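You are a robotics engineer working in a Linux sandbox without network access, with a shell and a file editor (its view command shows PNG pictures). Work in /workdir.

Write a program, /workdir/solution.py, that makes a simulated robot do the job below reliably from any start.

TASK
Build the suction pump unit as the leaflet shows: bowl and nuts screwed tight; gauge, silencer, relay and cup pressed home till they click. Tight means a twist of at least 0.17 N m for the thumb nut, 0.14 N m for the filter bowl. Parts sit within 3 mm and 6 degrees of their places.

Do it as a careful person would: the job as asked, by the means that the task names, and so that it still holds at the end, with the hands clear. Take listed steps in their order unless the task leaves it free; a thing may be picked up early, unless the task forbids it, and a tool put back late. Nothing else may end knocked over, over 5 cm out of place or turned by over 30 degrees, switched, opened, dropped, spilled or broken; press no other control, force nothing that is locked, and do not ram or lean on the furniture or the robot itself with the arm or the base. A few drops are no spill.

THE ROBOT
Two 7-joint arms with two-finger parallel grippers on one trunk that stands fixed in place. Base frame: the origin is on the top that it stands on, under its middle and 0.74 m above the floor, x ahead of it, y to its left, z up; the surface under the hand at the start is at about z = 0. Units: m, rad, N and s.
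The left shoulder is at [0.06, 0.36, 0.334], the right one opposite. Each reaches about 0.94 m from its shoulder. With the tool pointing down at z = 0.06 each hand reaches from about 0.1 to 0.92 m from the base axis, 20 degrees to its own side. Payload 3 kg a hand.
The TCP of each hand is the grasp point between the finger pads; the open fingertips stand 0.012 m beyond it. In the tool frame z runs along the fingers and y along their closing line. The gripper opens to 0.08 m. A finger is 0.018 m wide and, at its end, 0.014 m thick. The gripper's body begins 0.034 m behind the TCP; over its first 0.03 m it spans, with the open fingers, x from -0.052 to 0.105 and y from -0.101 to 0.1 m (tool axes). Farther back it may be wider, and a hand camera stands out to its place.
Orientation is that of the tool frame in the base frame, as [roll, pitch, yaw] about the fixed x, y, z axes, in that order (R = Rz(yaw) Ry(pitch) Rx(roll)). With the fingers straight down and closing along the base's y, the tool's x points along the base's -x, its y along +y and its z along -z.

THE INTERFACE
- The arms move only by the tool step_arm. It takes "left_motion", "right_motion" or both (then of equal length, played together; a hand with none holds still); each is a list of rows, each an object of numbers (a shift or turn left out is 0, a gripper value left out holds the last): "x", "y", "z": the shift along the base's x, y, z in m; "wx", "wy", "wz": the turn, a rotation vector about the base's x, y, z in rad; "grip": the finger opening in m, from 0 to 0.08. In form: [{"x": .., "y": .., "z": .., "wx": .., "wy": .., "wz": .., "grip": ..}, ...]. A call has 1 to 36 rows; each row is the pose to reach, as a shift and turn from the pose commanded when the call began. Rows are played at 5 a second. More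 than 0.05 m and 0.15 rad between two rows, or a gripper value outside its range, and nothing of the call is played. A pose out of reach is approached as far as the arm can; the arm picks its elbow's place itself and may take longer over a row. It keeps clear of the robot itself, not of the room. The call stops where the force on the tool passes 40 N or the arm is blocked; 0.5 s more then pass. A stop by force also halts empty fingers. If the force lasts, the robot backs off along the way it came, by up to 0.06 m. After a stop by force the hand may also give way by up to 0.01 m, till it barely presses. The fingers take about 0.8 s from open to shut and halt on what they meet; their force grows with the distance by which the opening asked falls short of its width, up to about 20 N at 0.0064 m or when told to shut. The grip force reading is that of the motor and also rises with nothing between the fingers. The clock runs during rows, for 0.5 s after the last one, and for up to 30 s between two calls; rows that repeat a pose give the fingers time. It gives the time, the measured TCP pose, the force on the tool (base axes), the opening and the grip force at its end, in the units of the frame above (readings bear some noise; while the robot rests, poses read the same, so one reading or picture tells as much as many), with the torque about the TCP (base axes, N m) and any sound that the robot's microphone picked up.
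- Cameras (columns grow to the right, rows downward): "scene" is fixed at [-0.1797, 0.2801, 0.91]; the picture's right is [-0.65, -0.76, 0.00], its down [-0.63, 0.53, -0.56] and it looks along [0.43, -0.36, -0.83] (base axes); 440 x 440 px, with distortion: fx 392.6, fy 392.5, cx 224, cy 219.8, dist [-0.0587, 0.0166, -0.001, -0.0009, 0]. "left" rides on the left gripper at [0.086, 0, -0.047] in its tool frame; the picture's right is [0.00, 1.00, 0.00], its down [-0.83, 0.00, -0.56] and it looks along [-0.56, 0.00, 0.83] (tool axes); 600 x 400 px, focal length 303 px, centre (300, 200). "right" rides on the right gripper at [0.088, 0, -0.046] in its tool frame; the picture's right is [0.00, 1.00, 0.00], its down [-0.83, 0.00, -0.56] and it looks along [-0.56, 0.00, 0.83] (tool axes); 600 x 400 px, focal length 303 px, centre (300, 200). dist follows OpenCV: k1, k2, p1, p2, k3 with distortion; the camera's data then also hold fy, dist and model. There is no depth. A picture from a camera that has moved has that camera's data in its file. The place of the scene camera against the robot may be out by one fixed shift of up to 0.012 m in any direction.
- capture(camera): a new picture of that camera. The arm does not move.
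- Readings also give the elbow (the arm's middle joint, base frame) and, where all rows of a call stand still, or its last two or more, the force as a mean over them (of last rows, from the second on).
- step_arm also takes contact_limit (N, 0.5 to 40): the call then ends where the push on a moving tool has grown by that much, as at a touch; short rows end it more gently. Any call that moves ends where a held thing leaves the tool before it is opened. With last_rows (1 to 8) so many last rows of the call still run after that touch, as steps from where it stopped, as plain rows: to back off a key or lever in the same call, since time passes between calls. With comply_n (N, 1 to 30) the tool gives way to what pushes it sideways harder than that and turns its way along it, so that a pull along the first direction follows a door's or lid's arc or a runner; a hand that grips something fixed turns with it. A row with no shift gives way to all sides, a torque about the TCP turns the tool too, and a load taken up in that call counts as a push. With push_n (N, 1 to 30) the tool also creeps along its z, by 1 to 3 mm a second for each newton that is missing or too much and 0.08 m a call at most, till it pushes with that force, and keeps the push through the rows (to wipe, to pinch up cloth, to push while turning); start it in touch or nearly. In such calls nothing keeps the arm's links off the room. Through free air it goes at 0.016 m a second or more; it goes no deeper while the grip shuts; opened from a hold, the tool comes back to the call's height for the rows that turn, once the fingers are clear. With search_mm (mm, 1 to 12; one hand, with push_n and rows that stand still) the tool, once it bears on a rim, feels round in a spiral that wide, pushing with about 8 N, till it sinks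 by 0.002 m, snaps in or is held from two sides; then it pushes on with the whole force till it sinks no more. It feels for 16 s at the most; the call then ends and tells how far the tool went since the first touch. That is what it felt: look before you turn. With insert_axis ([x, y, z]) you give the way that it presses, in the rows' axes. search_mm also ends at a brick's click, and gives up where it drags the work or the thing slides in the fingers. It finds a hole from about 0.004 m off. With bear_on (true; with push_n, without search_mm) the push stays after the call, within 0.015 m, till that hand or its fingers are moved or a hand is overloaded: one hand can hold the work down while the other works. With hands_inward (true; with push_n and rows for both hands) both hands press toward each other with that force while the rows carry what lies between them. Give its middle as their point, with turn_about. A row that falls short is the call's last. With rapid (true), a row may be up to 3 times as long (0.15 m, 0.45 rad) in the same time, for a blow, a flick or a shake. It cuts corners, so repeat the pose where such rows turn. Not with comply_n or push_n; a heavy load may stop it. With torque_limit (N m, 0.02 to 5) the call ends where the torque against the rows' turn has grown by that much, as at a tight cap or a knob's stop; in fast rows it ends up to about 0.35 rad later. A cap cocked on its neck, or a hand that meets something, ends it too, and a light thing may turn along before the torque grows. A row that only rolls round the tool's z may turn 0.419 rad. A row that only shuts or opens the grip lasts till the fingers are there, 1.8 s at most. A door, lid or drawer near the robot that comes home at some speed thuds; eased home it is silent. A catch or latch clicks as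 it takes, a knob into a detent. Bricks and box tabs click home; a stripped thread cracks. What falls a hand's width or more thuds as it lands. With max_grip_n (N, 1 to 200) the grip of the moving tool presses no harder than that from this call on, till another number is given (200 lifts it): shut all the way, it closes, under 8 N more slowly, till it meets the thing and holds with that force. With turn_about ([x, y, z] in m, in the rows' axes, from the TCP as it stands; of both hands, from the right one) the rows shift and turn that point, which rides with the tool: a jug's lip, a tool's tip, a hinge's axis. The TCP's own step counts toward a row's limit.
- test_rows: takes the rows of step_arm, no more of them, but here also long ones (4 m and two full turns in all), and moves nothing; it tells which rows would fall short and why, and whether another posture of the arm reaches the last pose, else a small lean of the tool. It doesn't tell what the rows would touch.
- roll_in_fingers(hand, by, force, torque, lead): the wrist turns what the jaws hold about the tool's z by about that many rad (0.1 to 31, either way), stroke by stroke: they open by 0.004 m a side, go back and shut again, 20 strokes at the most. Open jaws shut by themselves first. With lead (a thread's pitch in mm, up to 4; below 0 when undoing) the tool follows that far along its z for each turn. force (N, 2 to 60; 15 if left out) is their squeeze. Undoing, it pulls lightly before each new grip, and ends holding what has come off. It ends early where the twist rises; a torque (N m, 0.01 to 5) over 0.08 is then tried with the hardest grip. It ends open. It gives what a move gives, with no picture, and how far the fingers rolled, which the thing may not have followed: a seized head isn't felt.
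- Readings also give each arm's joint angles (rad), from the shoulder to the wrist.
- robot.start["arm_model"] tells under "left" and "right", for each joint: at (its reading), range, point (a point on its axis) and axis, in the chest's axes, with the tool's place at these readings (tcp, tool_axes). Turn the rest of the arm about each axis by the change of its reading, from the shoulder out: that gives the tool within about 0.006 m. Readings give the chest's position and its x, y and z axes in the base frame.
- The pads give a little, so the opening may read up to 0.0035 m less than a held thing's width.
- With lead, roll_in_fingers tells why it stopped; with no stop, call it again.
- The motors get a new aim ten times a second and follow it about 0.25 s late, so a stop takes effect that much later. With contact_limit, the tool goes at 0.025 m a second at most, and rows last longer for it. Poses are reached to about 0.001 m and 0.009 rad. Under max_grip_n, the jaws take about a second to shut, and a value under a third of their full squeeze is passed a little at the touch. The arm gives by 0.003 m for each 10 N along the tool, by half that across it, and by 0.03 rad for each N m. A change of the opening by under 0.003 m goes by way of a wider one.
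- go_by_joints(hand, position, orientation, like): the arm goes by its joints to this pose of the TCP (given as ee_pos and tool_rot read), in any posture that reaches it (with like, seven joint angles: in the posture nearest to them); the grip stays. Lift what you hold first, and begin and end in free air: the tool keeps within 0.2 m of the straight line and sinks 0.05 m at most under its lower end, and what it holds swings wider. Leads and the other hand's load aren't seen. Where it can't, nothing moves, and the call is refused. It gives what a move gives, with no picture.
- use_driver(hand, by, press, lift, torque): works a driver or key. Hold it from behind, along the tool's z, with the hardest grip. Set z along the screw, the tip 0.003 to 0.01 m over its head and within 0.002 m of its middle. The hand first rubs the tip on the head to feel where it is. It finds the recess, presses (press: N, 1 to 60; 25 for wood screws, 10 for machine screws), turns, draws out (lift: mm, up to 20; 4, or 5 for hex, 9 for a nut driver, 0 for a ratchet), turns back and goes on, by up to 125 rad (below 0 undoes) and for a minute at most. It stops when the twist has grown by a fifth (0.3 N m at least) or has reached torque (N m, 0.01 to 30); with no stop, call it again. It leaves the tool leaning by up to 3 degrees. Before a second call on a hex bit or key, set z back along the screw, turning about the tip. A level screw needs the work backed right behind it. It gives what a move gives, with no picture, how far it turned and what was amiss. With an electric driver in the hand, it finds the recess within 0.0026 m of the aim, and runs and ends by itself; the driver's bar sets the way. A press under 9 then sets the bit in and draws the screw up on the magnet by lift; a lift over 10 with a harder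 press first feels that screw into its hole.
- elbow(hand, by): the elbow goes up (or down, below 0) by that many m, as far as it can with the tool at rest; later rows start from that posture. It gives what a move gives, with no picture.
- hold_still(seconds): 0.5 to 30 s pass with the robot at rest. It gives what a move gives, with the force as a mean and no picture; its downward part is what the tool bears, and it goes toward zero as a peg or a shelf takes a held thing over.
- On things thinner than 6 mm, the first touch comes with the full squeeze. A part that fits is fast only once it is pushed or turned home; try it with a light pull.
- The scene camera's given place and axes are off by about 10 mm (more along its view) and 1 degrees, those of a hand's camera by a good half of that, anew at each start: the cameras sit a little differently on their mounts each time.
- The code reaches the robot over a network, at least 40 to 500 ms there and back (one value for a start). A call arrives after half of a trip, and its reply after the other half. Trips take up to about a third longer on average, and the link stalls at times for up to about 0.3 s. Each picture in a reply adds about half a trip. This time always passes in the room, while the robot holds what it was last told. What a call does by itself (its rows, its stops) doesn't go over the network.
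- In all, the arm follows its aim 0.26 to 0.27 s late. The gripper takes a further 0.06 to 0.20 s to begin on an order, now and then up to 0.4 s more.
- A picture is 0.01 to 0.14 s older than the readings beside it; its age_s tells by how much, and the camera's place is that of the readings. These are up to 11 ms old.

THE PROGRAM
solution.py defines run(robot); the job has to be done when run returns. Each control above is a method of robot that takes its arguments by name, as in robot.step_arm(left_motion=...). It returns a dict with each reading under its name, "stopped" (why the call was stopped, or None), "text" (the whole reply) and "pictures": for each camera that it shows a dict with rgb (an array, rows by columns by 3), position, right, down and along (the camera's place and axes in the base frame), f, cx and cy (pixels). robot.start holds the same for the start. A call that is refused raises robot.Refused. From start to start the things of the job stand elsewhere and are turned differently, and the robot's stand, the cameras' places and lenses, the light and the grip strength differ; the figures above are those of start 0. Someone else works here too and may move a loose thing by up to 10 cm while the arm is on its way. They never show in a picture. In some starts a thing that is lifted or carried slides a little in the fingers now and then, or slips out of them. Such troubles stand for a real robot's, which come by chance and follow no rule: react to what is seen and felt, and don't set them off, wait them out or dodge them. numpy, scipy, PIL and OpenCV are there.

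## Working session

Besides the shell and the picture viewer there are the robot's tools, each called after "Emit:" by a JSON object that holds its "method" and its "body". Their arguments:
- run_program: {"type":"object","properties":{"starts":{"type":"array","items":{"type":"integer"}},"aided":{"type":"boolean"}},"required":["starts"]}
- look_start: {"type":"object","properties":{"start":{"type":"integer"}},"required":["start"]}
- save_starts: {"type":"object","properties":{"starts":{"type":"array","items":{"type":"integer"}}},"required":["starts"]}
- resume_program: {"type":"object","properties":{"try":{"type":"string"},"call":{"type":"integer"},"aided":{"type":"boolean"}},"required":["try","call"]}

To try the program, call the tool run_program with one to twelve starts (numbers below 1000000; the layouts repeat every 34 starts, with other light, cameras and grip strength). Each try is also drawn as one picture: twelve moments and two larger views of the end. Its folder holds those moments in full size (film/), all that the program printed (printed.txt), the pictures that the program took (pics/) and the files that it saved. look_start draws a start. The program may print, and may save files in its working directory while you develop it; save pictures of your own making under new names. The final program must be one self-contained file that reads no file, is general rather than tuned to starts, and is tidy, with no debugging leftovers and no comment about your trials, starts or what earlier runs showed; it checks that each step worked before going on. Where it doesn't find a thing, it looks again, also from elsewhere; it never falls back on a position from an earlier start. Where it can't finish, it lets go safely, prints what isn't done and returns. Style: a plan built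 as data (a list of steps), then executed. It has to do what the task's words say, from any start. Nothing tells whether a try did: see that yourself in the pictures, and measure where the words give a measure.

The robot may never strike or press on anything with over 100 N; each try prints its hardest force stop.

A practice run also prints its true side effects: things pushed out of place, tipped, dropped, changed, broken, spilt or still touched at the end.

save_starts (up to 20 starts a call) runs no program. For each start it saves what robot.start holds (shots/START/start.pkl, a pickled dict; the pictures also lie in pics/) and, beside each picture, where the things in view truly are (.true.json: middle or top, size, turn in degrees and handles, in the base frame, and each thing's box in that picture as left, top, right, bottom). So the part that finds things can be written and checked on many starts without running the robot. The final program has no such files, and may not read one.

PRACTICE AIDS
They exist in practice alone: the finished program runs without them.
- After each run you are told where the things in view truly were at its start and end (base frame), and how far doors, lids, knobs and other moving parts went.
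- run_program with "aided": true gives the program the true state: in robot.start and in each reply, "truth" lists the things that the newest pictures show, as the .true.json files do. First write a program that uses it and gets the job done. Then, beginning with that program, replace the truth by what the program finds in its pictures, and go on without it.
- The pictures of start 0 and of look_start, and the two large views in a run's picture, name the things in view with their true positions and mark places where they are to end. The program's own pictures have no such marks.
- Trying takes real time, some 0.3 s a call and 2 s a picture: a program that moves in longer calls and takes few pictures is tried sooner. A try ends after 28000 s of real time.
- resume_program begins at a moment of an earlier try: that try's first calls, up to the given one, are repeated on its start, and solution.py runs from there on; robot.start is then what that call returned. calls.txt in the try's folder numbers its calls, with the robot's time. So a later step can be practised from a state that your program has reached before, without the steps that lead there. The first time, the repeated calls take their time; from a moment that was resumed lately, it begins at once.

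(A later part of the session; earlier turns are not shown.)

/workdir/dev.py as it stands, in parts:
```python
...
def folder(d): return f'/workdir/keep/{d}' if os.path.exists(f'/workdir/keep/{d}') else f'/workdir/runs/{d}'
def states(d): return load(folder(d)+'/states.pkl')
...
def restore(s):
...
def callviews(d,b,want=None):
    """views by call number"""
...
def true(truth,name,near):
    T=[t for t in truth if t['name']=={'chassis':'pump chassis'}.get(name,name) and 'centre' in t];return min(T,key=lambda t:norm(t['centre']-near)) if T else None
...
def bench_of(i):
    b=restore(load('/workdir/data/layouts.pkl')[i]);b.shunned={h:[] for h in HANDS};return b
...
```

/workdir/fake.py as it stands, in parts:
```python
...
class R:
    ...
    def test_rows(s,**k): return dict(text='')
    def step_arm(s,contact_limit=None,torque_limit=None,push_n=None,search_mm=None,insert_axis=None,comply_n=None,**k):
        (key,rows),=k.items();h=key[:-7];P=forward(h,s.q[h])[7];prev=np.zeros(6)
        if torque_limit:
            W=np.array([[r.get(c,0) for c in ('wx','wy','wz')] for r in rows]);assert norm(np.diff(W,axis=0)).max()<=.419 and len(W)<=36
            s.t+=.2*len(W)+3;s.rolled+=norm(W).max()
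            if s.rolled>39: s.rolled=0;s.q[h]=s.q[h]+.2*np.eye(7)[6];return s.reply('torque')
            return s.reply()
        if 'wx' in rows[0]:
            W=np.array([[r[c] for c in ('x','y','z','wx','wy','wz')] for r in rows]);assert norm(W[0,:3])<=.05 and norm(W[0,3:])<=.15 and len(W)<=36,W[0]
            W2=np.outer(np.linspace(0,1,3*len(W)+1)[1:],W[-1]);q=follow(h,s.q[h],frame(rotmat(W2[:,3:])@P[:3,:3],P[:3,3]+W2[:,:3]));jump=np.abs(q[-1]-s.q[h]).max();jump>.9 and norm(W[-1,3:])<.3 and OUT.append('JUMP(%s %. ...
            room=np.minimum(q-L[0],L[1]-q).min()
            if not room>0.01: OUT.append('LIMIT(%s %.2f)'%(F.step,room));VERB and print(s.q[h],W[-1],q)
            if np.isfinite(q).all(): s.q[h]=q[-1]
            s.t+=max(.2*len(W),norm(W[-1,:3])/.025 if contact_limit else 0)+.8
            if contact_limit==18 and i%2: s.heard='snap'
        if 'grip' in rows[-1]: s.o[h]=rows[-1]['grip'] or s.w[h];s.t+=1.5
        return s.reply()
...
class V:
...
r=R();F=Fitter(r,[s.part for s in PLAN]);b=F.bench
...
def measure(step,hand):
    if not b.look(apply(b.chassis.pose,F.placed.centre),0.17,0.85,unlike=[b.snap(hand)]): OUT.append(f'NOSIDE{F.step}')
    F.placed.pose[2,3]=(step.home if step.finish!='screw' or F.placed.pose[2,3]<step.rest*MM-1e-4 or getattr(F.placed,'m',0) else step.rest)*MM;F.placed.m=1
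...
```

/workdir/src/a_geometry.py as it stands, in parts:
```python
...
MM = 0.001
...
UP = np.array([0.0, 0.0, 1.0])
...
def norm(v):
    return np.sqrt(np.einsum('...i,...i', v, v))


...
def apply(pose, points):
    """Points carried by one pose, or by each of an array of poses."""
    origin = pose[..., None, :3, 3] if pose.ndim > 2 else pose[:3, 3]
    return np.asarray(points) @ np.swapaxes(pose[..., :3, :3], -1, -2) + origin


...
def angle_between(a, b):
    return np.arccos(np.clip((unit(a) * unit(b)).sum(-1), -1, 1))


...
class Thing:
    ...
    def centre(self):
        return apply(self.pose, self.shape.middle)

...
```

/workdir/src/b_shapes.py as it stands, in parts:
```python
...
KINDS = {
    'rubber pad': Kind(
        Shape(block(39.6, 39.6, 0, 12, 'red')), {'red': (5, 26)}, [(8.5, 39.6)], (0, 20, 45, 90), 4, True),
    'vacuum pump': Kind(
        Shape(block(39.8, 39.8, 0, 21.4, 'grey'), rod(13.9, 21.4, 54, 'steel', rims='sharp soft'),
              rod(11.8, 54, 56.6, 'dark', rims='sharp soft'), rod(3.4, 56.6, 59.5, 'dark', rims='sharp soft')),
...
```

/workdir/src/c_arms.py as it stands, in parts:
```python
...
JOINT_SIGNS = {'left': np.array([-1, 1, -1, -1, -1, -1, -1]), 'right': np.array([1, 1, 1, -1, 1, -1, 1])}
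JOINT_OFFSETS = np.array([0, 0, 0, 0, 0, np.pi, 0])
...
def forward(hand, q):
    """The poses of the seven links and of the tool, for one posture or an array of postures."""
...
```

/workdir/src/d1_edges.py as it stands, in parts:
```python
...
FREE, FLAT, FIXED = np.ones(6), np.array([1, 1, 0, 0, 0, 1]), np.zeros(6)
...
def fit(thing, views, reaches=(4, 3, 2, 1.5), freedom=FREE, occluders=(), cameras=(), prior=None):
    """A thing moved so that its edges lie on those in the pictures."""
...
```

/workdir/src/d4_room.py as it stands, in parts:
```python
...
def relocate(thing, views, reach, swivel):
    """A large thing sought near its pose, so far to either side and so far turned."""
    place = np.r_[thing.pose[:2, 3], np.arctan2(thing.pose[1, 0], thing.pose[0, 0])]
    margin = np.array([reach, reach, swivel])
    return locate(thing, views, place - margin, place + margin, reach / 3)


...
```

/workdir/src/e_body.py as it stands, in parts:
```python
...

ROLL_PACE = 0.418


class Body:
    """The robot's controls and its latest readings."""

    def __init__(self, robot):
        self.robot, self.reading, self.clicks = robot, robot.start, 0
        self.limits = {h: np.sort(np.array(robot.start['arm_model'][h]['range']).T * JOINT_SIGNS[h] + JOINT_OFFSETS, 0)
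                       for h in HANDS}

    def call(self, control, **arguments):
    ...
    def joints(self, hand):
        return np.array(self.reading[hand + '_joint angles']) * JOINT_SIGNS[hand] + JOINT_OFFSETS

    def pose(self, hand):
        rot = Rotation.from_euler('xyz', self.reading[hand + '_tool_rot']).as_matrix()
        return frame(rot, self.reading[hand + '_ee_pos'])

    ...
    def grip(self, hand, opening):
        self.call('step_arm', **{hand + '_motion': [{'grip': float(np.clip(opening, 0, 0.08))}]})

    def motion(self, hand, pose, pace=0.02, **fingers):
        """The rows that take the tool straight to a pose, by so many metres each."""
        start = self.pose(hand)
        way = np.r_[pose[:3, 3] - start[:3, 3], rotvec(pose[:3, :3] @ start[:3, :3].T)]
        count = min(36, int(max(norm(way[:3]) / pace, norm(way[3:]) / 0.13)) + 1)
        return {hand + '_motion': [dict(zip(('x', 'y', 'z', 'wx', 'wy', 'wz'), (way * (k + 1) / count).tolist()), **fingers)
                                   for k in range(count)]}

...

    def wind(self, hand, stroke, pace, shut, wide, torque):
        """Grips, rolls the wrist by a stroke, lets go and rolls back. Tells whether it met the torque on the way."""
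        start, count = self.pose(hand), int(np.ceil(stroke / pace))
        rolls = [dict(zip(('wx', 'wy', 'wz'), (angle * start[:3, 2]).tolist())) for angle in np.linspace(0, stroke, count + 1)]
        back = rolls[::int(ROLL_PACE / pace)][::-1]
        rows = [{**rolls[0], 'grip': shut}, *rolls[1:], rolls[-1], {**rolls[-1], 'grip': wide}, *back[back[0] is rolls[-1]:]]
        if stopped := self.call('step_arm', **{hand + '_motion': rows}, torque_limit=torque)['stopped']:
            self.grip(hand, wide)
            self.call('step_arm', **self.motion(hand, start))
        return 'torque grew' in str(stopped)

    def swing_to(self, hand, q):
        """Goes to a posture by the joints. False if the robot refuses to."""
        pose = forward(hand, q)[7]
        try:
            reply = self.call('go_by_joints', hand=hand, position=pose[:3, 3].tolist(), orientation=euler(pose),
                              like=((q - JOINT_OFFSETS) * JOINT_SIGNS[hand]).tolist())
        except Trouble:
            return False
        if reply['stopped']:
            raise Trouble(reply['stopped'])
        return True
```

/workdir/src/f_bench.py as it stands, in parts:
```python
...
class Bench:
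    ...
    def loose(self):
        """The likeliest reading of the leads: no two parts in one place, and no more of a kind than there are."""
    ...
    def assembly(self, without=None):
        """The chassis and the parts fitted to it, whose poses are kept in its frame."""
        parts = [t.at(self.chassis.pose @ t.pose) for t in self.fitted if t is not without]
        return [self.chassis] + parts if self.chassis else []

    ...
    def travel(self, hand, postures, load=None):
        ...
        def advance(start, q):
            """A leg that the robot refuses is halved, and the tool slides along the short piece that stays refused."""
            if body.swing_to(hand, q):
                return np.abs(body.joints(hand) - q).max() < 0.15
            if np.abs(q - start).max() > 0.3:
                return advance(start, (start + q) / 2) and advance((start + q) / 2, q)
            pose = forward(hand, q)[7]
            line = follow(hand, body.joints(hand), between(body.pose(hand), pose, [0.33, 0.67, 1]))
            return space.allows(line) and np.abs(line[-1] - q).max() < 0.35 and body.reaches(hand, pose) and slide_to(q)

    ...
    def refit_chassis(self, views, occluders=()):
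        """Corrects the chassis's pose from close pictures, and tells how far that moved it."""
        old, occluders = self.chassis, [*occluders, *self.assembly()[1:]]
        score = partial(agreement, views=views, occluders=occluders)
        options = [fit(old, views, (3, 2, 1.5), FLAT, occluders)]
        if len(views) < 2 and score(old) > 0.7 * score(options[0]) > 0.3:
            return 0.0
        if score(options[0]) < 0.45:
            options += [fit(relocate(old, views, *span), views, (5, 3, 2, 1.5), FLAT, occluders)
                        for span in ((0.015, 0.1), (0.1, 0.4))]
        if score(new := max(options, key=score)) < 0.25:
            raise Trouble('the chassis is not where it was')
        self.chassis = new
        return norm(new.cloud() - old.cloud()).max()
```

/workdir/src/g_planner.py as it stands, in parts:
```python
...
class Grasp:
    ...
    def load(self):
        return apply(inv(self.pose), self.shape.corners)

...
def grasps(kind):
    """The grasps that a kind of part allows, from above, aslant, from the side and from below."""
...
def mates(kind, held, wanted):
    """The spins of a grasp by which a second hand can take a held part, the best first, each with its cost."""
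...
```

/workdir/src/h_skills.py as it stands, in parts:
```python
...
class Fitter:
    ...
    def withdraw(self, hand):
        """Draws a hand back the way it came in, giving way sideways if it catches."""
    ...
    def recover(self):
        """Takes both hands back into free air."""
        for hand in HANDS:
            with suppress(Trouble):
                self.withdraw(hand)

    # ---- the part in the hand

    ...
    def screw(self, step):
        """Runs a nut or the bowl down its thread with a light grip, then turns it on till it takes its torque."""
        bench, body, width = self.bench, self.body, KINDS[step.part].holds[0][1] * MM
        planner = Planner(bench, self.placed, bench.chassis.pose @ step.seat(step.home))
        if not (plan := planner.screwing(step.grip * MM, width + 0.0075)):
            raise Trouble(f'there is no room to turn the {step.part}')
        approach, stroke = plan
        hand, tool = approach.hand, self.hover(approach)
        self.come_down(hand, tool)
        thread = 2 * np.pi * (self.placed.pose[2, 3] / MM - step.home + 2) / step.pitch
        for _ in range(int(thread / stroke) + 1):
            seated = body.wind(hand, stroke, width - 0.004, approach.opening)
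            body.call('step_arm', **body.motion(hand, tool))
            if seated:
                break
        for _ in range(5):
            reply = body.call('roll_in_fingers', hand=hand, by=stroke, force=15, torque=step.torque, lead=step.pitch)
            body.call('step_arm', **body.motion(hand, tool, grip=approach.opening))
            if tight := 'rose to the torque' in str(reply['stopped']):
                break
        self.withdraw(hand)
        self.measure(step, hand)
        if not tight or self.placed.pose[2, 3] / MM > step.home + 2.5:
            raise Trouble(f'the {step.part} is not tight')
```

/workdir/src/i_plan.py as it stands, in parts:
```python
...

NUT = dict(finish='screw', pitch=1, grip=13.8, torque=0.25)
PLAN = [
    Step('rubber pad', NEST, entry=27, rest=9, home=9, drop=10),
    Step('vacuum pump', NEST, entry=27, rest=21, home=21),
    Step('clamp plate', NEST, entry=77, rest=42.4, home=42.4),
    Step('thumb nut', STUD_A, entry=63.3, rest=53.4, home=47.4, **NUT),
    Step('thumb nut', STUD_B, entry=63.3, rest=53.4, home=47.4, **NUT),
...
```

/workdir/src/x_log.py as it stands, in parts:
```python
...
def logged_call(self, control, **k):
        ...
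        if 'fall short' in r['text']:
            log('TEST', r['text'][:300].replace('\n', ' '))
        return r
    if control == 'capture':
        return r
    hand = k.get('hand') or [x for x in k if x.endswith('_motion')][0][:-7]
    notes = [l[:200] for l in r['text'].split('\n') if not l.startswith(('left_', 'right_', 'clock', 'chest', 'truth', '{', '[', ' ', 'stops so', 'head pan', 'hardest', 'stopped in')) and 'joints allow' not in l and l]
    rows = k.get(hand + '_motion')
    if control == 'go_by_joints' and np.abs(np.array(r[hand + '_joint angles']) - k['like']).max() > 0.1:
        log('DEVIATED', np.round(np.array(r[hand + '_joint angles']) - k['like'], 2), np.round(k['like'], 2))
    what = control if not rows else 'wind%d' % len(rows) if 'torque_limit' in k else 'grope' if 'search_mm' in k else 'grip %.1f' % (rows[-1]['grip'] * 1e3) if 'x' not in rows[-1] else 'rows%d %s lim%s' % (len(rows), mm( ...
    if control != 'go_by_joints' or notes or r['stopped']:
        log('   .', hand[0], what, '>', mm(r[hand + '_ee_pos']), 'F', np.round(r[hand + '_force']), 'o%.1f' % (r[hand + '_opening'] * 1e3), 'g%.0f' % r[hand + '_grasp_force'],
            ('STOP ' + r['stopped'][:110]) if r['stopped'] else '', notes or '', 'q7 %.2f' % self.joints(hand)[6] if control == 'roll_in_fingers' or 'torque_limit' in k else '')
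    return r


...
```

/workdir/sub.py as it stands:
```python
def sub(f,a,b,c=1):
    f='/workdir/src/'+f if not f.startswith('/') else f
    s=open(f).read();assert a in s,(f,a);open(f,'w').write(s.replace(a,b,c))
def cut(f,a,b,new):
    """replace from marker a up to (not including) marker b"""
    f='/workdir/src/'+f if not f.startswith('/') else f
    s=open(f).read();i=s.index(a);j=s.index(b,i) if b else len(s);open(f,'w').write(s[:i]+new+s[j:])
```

```bash
cd /workdir && cat > /tmp/e3.py <<'EOF'
from sub import *
sub('e_body.py',"ROLL_PACE = 0.418\n\n\nclass Body:","class Body:")
cut('e_body.py',"    def wind(","    def swing_to",'''    def wind(self, hand, pose, wide, stroke, shut, torque, pace=0.418, squeeze=200):
        """From a pose, grips, rolls the wrist by a stroke, lets go and rolls back. Tells whether it met the torque."""
        there, back = ([dict(zip(('wx', 'wy', 'wz'), (angle * pose[:3, 2]).tolist()))
                        for angle in np.linspace(*ends, int(np.ceil(stroke / step)) + 1)]
                       for ends, step in (((0, stroke), pace), ((stroke, 0), 0.418)))
        rows = [{**there[0], 'grip': shut}, *there[1:], back[0], {**back[0], 'grip': wide}, *back[1:]]
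        reply = self.call('step_arm', **{hand + '_motion': rows}, torque_limit=torque, max_grip_n=squeeze)
        if reply['stopped']:
            self.grip(hand, wide)
            self.call('step_arm', **self.motion(hand, pose))
        return 'torque grew' in str(reply['stopped'])

''')
sub('e_body.py',"[{'grip': float(np.clip(opening, 0, 0.08))}]})","[{'grip': float(np.clip(opening, 0, 0.08))}]}, max_grip_n=200)")
cut('h_skills.py',"        thread = 2 * np.pi","        self.withdraw(hand)\n        self.measure(step, hand)\n        if not tight",'''        wind, squeeze = partial(body.wind, hand, tool, approach.opening), 2.5 * step.torque / width
        strokes = int(2 * np.pi * (self.placed.pose[2, 3] / MM - step.home + 2) / step.pitch / stroke) + 2
        for left in range(strokes, -1, -1):
            if wind(stroke, width - 0.0045, 0.12) or not left:
                wind(min(stroke, 1), 0.0, 1.2 * step.torque, 0.05, squeeze)
                if tight := wind(min(stroke, 1), 0.0, step.torque, 0.05, squeeze):
                    break
                squeeze = min(1.3 * squeeze, 50)
''')
sub('i_plan.py',"grip=13.8","grip=15")
sub('f_bench.py',"return np.abs(body.joints(hand) - q).max() < 0.15","return norm((forward(hand, body.joints(hand)) - forward(hand, q))[:, :3, 3]).max() < 0.04")
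sub('x_log.py',"""np.abs(np.array(r[hand + '_joint angles']) - k['like']).max() > 0.1:""","""norm((forward(hand, self.joints(hand)) - forward(hand, np.array(k['like']) * JOINT_SIGNS[hand] + JOINT_OFFSETS))[:, :3, 3]).max() > 0.03:""")
sub('/workdir/fake.py',"comply_n=None,","comply_n=None,max_grip_n=None,")
sub('/workdir/fake.py',"if s.rolled>39: s.rolled=0;","if s.rolled>39/PLAN[F.step].pitch: s.rolled*=torque_limit not in (.25,.22);")
EOF
python3 /tmp/e3.py; cat > t81.py <<'EOF'
from dev import *
# refit_chassis offline on the measure states of run 025
import dev
def variants(b,vs):
    old=b.chassis;occ=b.assembly()[1:];score=partial(agreement,views=vs,occluders=occ)
    return [(score(c),c) for c in (old,fit(old,vs,(3,2,1.5),FLAT,occ),fit(old,vs,(8,6,4,3,2,1.5),FLAT,occ),fit(relocate(old,vs,0.006,0.04),vs,(4,3,2,1.5),FLAT,occ))]
for s in sys.argv[1:]:
    d='025_start'+s;S=states(d);shots=[x['n'] for x in load(folder(d)+'/shots.pkl')]
    for st in S:
        if not st['tag'].startswith('measure'): continue
        b=restore(st);ns=[n for n in shots if n>st['n']][:2];V=callviews(d,b,ns);vs=list(V.values())
        T=[t for t in vs[-1].truth if 'centre' in t]
        # reference: errors at fitted parts
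        out=[]
        for sc,c in variants(b,vs):
            e=[]
            for f in b.fitted[-1:]:
                t=true(T,f.name,apply(c.pose,f.centre));e.append(norm((apply(c.pose,f.centre)-t['centre'])[:2])*1e3 if t else -1)
            out.append('%.2f/%.1f/%.1f'%(sc,np.degrees(np.arctan2(c.pose[1,0],c.pose[0,0])),e[0]))
        print(s,st['n'],st['tag'][8:22],true(T,'chassis',b.chassis.centre)['yaw'],*out)
EOF
python3 t81.py 148 145
```

```text
148 78 rubber pad lef -91.0 0.56/-91.3/1.2 0.56/-91.2/1.1 0.56/-91.2/1.1 0.56/-91.2/1.1
148 117 vacuum pump ri -91.0 0.51/-91.2/1.4 0.53/-91.4/1.2 0.53/-91.4/1.2 0.53/-91.4/1.2
148 150 clamp plate le -91.0 0.62/-91.4/1.4 0.64/-91.3/1.1 0.64/-91.3/1.0 0.64/-91.3/1.0
148 183 thumb nut left -91.0 0.58/-91.3/0.3 0.60/-91.2/0.6 0.61/-91.3/0.6 0.61/-91.3/0.6
148 211 thumb nut left -91.0 0.61/-91.2/0.6 0.63/-91.3/0.6 0.64/-91.2/0.8 0.64/-91.2/0.8
148 237 thumb nut left -91.0 0.65/-91.3/0.6 0.65/-91.2/0.6 0.66/-91.2/0.6 0.66/-91.2/0.6
148 263 thumb nut left -91.0 0.54/-91.2/0.6 0.63/-91.1/0.6 0.63/-91.1/0.5 0.63/-91.1/0.5
148 297 thumb nut left -91.0 0.60/-91.1/0.5 0.67/-91.3/0.1 0.67/-91.3/0.1 0.67/-91.3/0.0
148 323 thumb nut left -91.0 0.63/-91.3/1.1 0.70/-91.4/0.6 0.70/-91.4/0.5 0.70/-91.4/0.5
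148 349 thumb nut left -91.0 0.61/-91.4/0.6 0.71/-91.5/0.5 0.71/-91.4/0.5 0.71/-91.4/0.5
148 373 thumb nut left -91.0 0.51/-91.5/1.2 0.70/-91.4/0.2 0.71/-91.4/0.2 0.70/-91.4/0.3
148 404 thumb nut left -91.0 0.60/-91.4/0.3 0.62/-91.4/0.3 0.62/-91.4/0.4 0.62/-91.4/0.4
148 472 thumb nut left -91.0 0.47/-91.4/1.1 0.64/-91.0/0.3 0.64/-90.9/0.2 0.64/-90.9/0.2
148 529 valve coil rig -91.0 0.57/-91.1/0.7 0.58/-91.1/0.8 0.59/-91.0/1.0 0.59/-91.0/0.9
148 564 filter element -91.0 0.58/-91.2/0.9 0.58/-91.2/1.0 0.58/-91.2/1.0 0.58/-91.2/1.0
148 615 thumb nut left -91.0 0.56/-91.3/0.2 0.59/-91.2/0.3 0.59/-91.2/0.4 0.59/-91.0/0.2
148 806 thumb nut left -92.0 0.39/-91.2/2.7 0.47/-90.9/2.3 0.56/-91.8/0.6 0.57/-92.0/0.4
148 836 thumb nut left -92.0 0.44/-90.9/3.4 0.47/-91.0/2.8 0.59/-91.8/0.9 0.54/-91.8/1.7
148 866 thumb nut left -92.0 0.46/-91.0/2.8 0.49/-91.2/2.0 0.60/-92.0/0.3 0.58/-92.1/1.0
148 896 thumb nut left -92.0 0.46/-91.2/2.0 0.55/-91.6/1.0 0.60/-92.0/0.1 0.57/-92.0/1.4
148 926 thumb nut left -92.0 0.50/-91.6/2.0 0.59/-91.9/1.0 0.61/-92.1/0.6 0.61/-92.1/0.6
148 956 thumb nut left -92.0 0.55/-91.9/1.0 0.59/-92.1/0.3 0.59/-92.2/0.1 0.55/-92.2/1.1
148 986 thumb nut left -92.0 0.53/-92.1/1.3 0.59/-92.3/0.8 0.59/-92.4/0.5 0.59/-92.5/0.3
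148 1016 thumb nut left -93.0 0.57/-92.3/0.8 0.60/-92.4/0.3 0.60/-92.6/0.4 0.57/-92.5/1.6
145 89 rubber pad rig -87.0 0.52/-87.1/1.3 0.54/-87.2/1.2 0.54/-87.2/1.2 0.54/-87.2/1.2
145 123 vacuum pump ri -87.0 0.48/-87.2/0.9 0.50/-87.3/1.0 0.51/-87.4/1.0 0.50/-87.3/1.0
145 157 clamp plate ri -87.0 0.57/-87.3/1.0 0.58/-87.3/0.9 0.58/-87.3/0.9 0.58/-87.3/0.9
145 191 thumb nut righ -87.0 0.63/-87.2/0.2 0.66/-87.2/0.3 0.65/-87.2/0.3 0.65/-87.2/0.3
145 232 thumb nut left -87.0 0.59/-87.2/0.3 0.66/-87.3/0.7 0.66/-87.3/0.7 0.67/-87.3/0.7
145 276 thumb nut left -87.0 0.50/-87.3/1.6 0.63/-87.2/0.5 0.70/-87.2/0.3 0.69/-87.2/0.3
145 302 thumb nut left -87.0 0.51/-87.2/1.4 0.69/-87.1/1.0 0.68/-87.0/1.0 0.69/-87.1/1.0
145 328 thumb nut left -87.0 0.61/-87.1/1.0 0.66/-87.2/0.6 0.66/-87.2/0.5 0.66/-87.2/0.5
145 356 thumb nut left -87.0 0.58/-87.2/1.5 0.65/-87.2/1.1 0.65/-87.2/1.1 0.65/-87.2/1.1
145 376 thumb nut left -87.0 0.66/-87.2/1.0 0.66/-87.1/0.9 0.66/-87.1/0.9 0.66/-87.1/0.9
145 406 thumb nut left -87.0 0.64/-87.2/0.5 0.64/-87.1/0.5 0.64/-87.1/0.6 0.64/-87.1/0.5
145 480 thumb nut left -87.0 0.35/-87.1/1.4 0.64/-87.0/0.8 0.65/-87.0/0.7 0.64/-87.0/0.9
145 506 thumb nut left -87.0 0.46/-87.0/0.8 0.62/-86.9/0.4 0.61/-86.9/0.3 0.62/-86.9/0.3
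145 528 thumb nut left -87.0 0.62/-86.9/0.4 0.64/-86.8/0.0 0.64/-86.8/0.1 0.64/-86.8/0.1
145 566 valve coil rig -87.0 0.60/-86.8/1.0 0.63/-86.9/0.8 0.63/-86.9/0.8 0.63/-86.9/0.8
145 597 filter element -87.0 0.58/-86.9/1.0 0.60/-86.8/0.8 0.60/-86.8/0.8 0.60/-86.8/0.8
145 625 thumb nut left -87.0 0.55/-86.8/0.2 0.56/-86.7/0.4 0.57/-86.7/0.5 0.56/-86.7/0.4
145 671 thumb nut left -87.0 0.43/-86.7/1.0 0.55/-86.9/0.5 0.55/-86.9/0.5 0.56/-87.0/0.7
145 697 thumb nut left -87.0 0.46/-86.9/1.2 0.54/-87.2/0.5 0.54/-87.3/0.4 0.54/-87.3/0.4
145 723 thumb nut left -88.0 0.39/-87.2/1.5 0.43/-87.1/1.1 0.54/-87.6/0.4 0.53/-87.6/0.4
145 747 thumb nut left -88.0 0.47/-87.7/0.7 0.56/-87.8/0.4 0.57/-87.9/0.4 0.56/-87.9/0.4
145 779 filter bowl le -88.0 0.38/-88.0/0.6 0.53/-88.3/0.7 0.59/-88.5/1.2 0.58/-88.4/1.0
145 811 filter bowl le -89.0 0.37/-88.3/1.6 0.63/-88.7/1.3 0.63/-88.8/1.4 0.64/-88.8/1.3
145 895 bronze silence -89.0 0.57/-88.8/0.2 0.58/-89.0/0.3 0.58/-89.0/0.3 0.58/-89.0/0.3
145 927 vacuum gauge l -89.0 0.59/-88.8/0.2 0.61/-88.9/0.5 0.62/-88.9/0.5 0.62/-88.9/0.5
145 963 suction cup le -89.0 0.64/-88.8/1.1 0.64/-88.8/0.9 0.64/-88.8/0.9 0.62/-88.8/0.4
145 993 relay left -89.0 0.51/-89.1/1.0 0.53/-88.9/1.1 0.53/-88.8/1.1 0.53/-88.8/1.1
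```

```bash
cd /workdir && cat > /tmp/e4.py <<'EOF'
from sub import *
sub('f_bench.py',"""        options = [fit(old, views, (3, 2, 1.5), FLAT, occluders)]
        if len(views) < 2 and score(old) > 0.7 * score(options[0]) > 0.3:
            return 0.0
        if score(options[0]) < 0.45:
""","""        options = [fit(old, views, reaches, FLAT, occluders) for reaches in ((3, 2, 1.5), (8, 6, 4, 3, 2, 1.5))]
        if len(views) < 2 and score(old) > 0.7 * max(map(score, options)) > 0.3:
            return 0.0
        if max(map(score, options)) < 0.45:
""")
EOF
python3 /tmp/e4.py; cat > t82.py <<'EOF'
from dev import *
from collections import defaultdict
T=defaultdict(Counter)
for i in range(34):
    b=bench_of(i)
    for t in b.loose(): T[t.name][int(round(np.degrees(angle_between(t.axis,UP))/10)*10)]+=1
    print(i,np.round(b.chassis.centre[:2],2),round(np.degrees(np.arctan2(b.chassis.pose[1,0],b.chassis.pose[0,0]))),round(b.wall,2),end=' | ')
print()
for n,c in T.items(): print(n,dict(sorted(c.items())))
g=lambda g:'%d/%.0f/w%.0f'%(round(np.degrees(g.slant)),g.pose[2,3]*1e3,g.width*1e3)
for n,k in KINDS.items():
    G=grasps(k);up=[x for x in G if x.slant<.3];side=[x for x in G if round(np.degrees(x.slant)) in (90,135,180)]
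    via=[a for a in side if any(mates(k,a,b) for b in up if b.slant<.1)]
    res={}
    for s in (0,45,90,135,180):
        F=[x for x in G if round(np.degrees(x.slant))==s]
        res[s]=(len(F),sum(any(mates(k,f,b) for b in up) for f in F),sum(any(mates(k,f,a) for a in via) for f in F))
    print(n,len(G),'via',sorted(set(map(g,via))),res)
EOF
time python3 t82.py
```

```text
0 [ 0.26 -0.13] -86 -0.54 | 1 [ 0.27 -0.19] 8 -0.59 | 2 [ 0.32 -0.12] -89 -0.54 | 3 [ 0.31 -0.36] -94 -0.79 | 4 [ 0.31 -0.11] -97 -0.54 | 5 [ 0.24 -0.17] -91 -0.59 | 6 [ 0.31 -0.17] -90 -0.59 | 7 [ 0.3  -0.26] -95 -0.69 | 8 [ 0.3  -0.26] -93 -0.69 | 9 [ 0.31 -0.17] -87 -0.59 | 10 [ 0.31 -0.17] -90 -0.59 | 11 [ 0.3  -0.18] 175 -0.59 | 12 [ 0.26 -0.23] -91 -0.64 | 13 [ 0.31 -0.17] -90 -0.59 | 14 [ 0.31 -0.27] -90 -0.69 | 15 [ 0.31 -0.57] -90 -0.99 | 16 [ 0.3  -0.17] -86 -0.59 | 17 [ 0.31 -0.17] -90 -0.59 | 18 [ 0.28 -0.18] -86 -0.59 | 19 [ 0.26 -0.22] -90 -0.64 | 20 [ 0.28 -0.12] -92 -0.54 | 21 [ 0.31 -0.47] -90 -0.89 | 22 [ 0.27 -0.23] -93 -0.64 | 23 [ 0.31 -0.37] -90 -0.79 | 24 [ 0.34 -0.17] -88 -0.59 | 25 [ 0.32 -0.48] -88 -0.89 | 26 [ 0.26 -0.34] 167 -0.79 | 27 [ 0.3  -0.17] -95 -0.59 | 28 [ 0.31 -0.26] -90 -0.69 | 29 [ 0.32 -0.16] -85 -0.59 | 30 [ 0.25 -0.17] -150 -0.59 | 31 [ 0.31 -0.17] -90 -0.58 | 32 [ 0.31 -0.17] -90 -0.59 | 33 [ 0.34 -0.18] -94 -0.59 | 
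rubber pad {0: 26, 10: 3, 20: 5}
vacuum pump {0: 30, 10: 4}
clamp plate {0: 34}
filter element {0: 32, 90: 2}
valve coil {0: 32, 90: 2}
thumb nut {0: 97, 40: 1, 50: 3, 90: 1}
filter bowl {0: 31, 90: 3}
vacuum gauge {0: 28, 40: 1, 50: 2, 90: 3}
bronze silencer {0: 21, 90: 13}
relay {0: 30, 20: 3, 90: 1}
suction cup {0: 33, 80: 1}
rubber pad 72 via ['135/4/w40', '135/6/w40', '135/8/w40', '180/2/w40', '180/5/w40', '180/8/w40'] {0: (3, 0, 3), 45: (6, 0, 3), 90: (6, 0, 0), 135: (6, 3, 0), 180: (3, 3, 0)}
vacuum pump 172 via ['135/5/w40', '135/7/w40', '135/9/w40', '180/3/w40', '180/6/w40', '180/9/w40', '90/10/w40'] {0: (9, 0, 9), 45: (18, 0, 18), 90: (24, 4, 18), 135: (6, 6, 0), 180: (3, 3, 0)}
clamp plate 66 via [] {0: (6, 0, 0), 45: (5, 0, 0), 90: (0, 0, 0), 135: (2, 0, 0), 180: (6, 0, 0)}
thumb nut 72 via ['135/5/w23', '135/7/w23', '135/9/w23', '180/3/w23', '180/6/w23', '180/9/w23'] {0: (3, 0, 3), 45: (6, 0, 3), 90: (6, 0, 0), 135: (6, 3, 0), 180: (3, 3, 0)}
valve coil 214 via ['135/1/w28', '135/14/w28', '135/16/w28', '135/18/w28', '135/20/w28', '135/22/w28', '135/24/w28', '135/3/w28', '135/5/w28', '180/-1/w28', '180/12/w28', '180/15/w28', '180/18/w28', '180/2/w28', '180/21/w28', '180/24/w28', '180/5/w28', '90/6/w28'] {0: (9, 0, 9), 45: (18, 0, 15), 90: (18, 4, 4), 135: (18, 13, 0), 180: (9, 9, 0)}
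filter element 216 via ['135/1/w19', '135/3/w19', '135/5/w19', '180/-1/w19', '180/12/w19', '180/15/w19', '180/18/w19', '180/2/w19', '180/21/w19', '180/24/w19', '180/5/w19', '90/6/w19'] {0: (9, 0, 9), 45: (18, 0, 12), 90: (18, 4, 6), 135: (18, 8, 0), 180: (9, 9, 0)}
filter bowl 158 via ['135/17/w35', '135/19/w35', '135/4/w36', '135/6/w36', '135/8/w36', '180/15/w35', '180/18/w35', '180/2/w36', '180/21/w35', '180/5/w36', '180/8/w36', '90/9/w36'] {0: (6, 0, 6), 45: (10, 0, 10), 90: (18, 4, 6), 135: (10, 10, 0), 180: (6, 6, 0)}
vacuum gauge 95 via ['135/0/w7', '135/28/w42', '135/30/w42', '135/32/w42', '180/-2/w7', '180/1/w7', '180/26/w42', '180/4/w7', '90/5/w7'] {0: (3, 0, 3), 45: (6, 0, 6), 90: (12, 4, 9), 135: (8, 5, 3), 180: (4, 4, 0)}
bronze silencer 267 via ['135/11/w16', '135/13/w16', '135/14/w16', '135/16/w16', '135/18/w16', '135/9/w16', '180/10/w16', '180/12/w16', '180/13/w16', '180/15/w16', '180/18/w16', '180/23/w16', '180/26/w16', '180/7/w16', '90/14/w16', '90/19/w16'] {0: (11, 0, 11), 45: (24, 0, 12), 90: (24, 7, 9), 135: (24, 12, 0), 180: (8, 8, 0)}
relay 208 via ['135/1/w25', '135/16/w25', '135/18/w25', '135/20/w25', '135/21/w25', '135/23/w25', '135/25/w25', '135/3/w25', '135/5/w25', '180/-1/w25', '180/14/w25', '180/17/w25', '180/19/w25', '180/2/w25', '180/20/w25', '180/22/w25', '180/25/w25', '180/5/w25', '90/6/w25'] {0: (9, 0, 9), 45: (18, 0, 15), 90: (18, 4, 8), 135: (18, 13, 0), 180: (9, 9, 0)}
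suction cup 114 via ['135/-2/w15', '135/19/w27', '135/21/w27', '135/23/w27', '180/-1/w15', '180/-4/w15', '180/17/w27', '180/20/w27', '180/23/w27', '90/3/w15'] {0: (5, 0, 5), 45: (8, 0, 6), 90: (12, 4, 6), 135: (8, 5, 0), 180: (5, 5, 0)}
real	0m13.629s
user	0m13.585s
sys	0m0.032s
```

```bash
cd /workdir && ls && wc -l src/*.py
```

```text
c0.pkl
c1.pkl
data
dev.py
dry.sh
fake.py
keep
kin0.py
lg.sh
lib0.py
log.txt
mk.sh
o1.txt
o2.txt
pics
prof
runs
shots
solution.py
src
src_old1
src_old2
src_old3
src_old4
start0
sub.py
t1.py
t10.py
t11.py
t12.py
t13.py
t14.py
t15.py
t16.py
t17.py
t18.py
t19.py
t2.py
t20.py
t21.py
t22.py
t23.py
t24.py
t25.py
t26.py
t27.py
t28.py
t29.py
t3.py
t30.py
t31.py
t32.py
t33.py
t34.py
t35.py
t36.py
t37.py
t38.py
t39.py
t4.py
t40.py
t41.py
t42.py
t43.py
t44.py
t45.py
t46.py
t47.py
t48.py
t49.py
t5.py
t50.py
t51.py
t52.py
t53.py
t54.py
t55.py
t56.py
t57.py
t58.py
t59.py
t6.py
t60.py
t61.py
t62.py
t7.py
t70.py
t71.py
t72.py
t73.py
t74.py
t75.py
t76.py
t77.py
t78.py
t8.py
t80.py
t81.py
t82.py
t9.py
truth.py
viz.py
   286 src/a_geometry.py
   118 src/b_shapes.py
   310 src/c_arms.py
   185 src/d1_edges.py
   130 src/d2_colour.py
   129 src/d3_find.py
    96 src/d4_room.py
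    82 src/e_body.py
    54 src/exp0.py
   365 src/f_bench.py
   331 src/g_planner.py
   390 src/h_skills.py
    35 src/i_plan.py
    73 src/kin.py
    94 src/x_collect.py
    18 src/x_exam.py
   130 src/x_exp1.py
    55 src/x_exp2.py
    36 src/x_exp3.py
    44 src/x_exp4.py
    25 src/x_exp5.py
    24 src/x_exp6.py
   203 src/x_exp7.py
    29 src/x_exp8.py
   192 src/x_log.py
    66 src/x_survey0.py
  3500 total
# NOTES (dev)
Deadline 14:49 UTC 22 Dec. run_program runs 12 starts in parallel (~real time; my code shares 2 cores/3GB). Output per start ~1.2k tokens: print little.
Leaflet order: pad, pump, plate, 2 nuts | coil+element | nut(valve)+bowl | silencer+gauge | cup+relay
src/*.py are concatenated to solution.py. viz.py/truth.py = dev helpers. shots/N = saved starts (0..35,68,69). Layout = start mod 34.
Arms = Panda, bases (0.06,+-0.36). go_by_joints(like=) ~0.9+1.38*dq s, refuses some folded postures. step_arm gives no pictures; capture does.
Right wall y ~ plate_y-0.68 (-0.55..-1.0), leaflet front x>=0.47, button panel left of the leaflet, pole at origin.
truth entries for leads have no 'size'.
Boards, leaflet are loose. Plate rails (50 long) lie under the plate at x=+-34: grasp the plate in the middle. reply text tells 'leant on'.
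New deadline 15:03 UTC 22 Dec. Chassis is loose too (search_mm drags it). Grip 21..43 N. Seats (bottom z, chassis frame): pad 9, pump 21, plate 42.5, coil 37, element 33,
valve nut touch 72.5 -> tight 66.5 (37 rad), bowl touch 31 -> 25 (19 rad), silencer 15 ('heard: snap', low force). search_mm=4 slid silencer off fitting. push_n=28 slides fingers.
```

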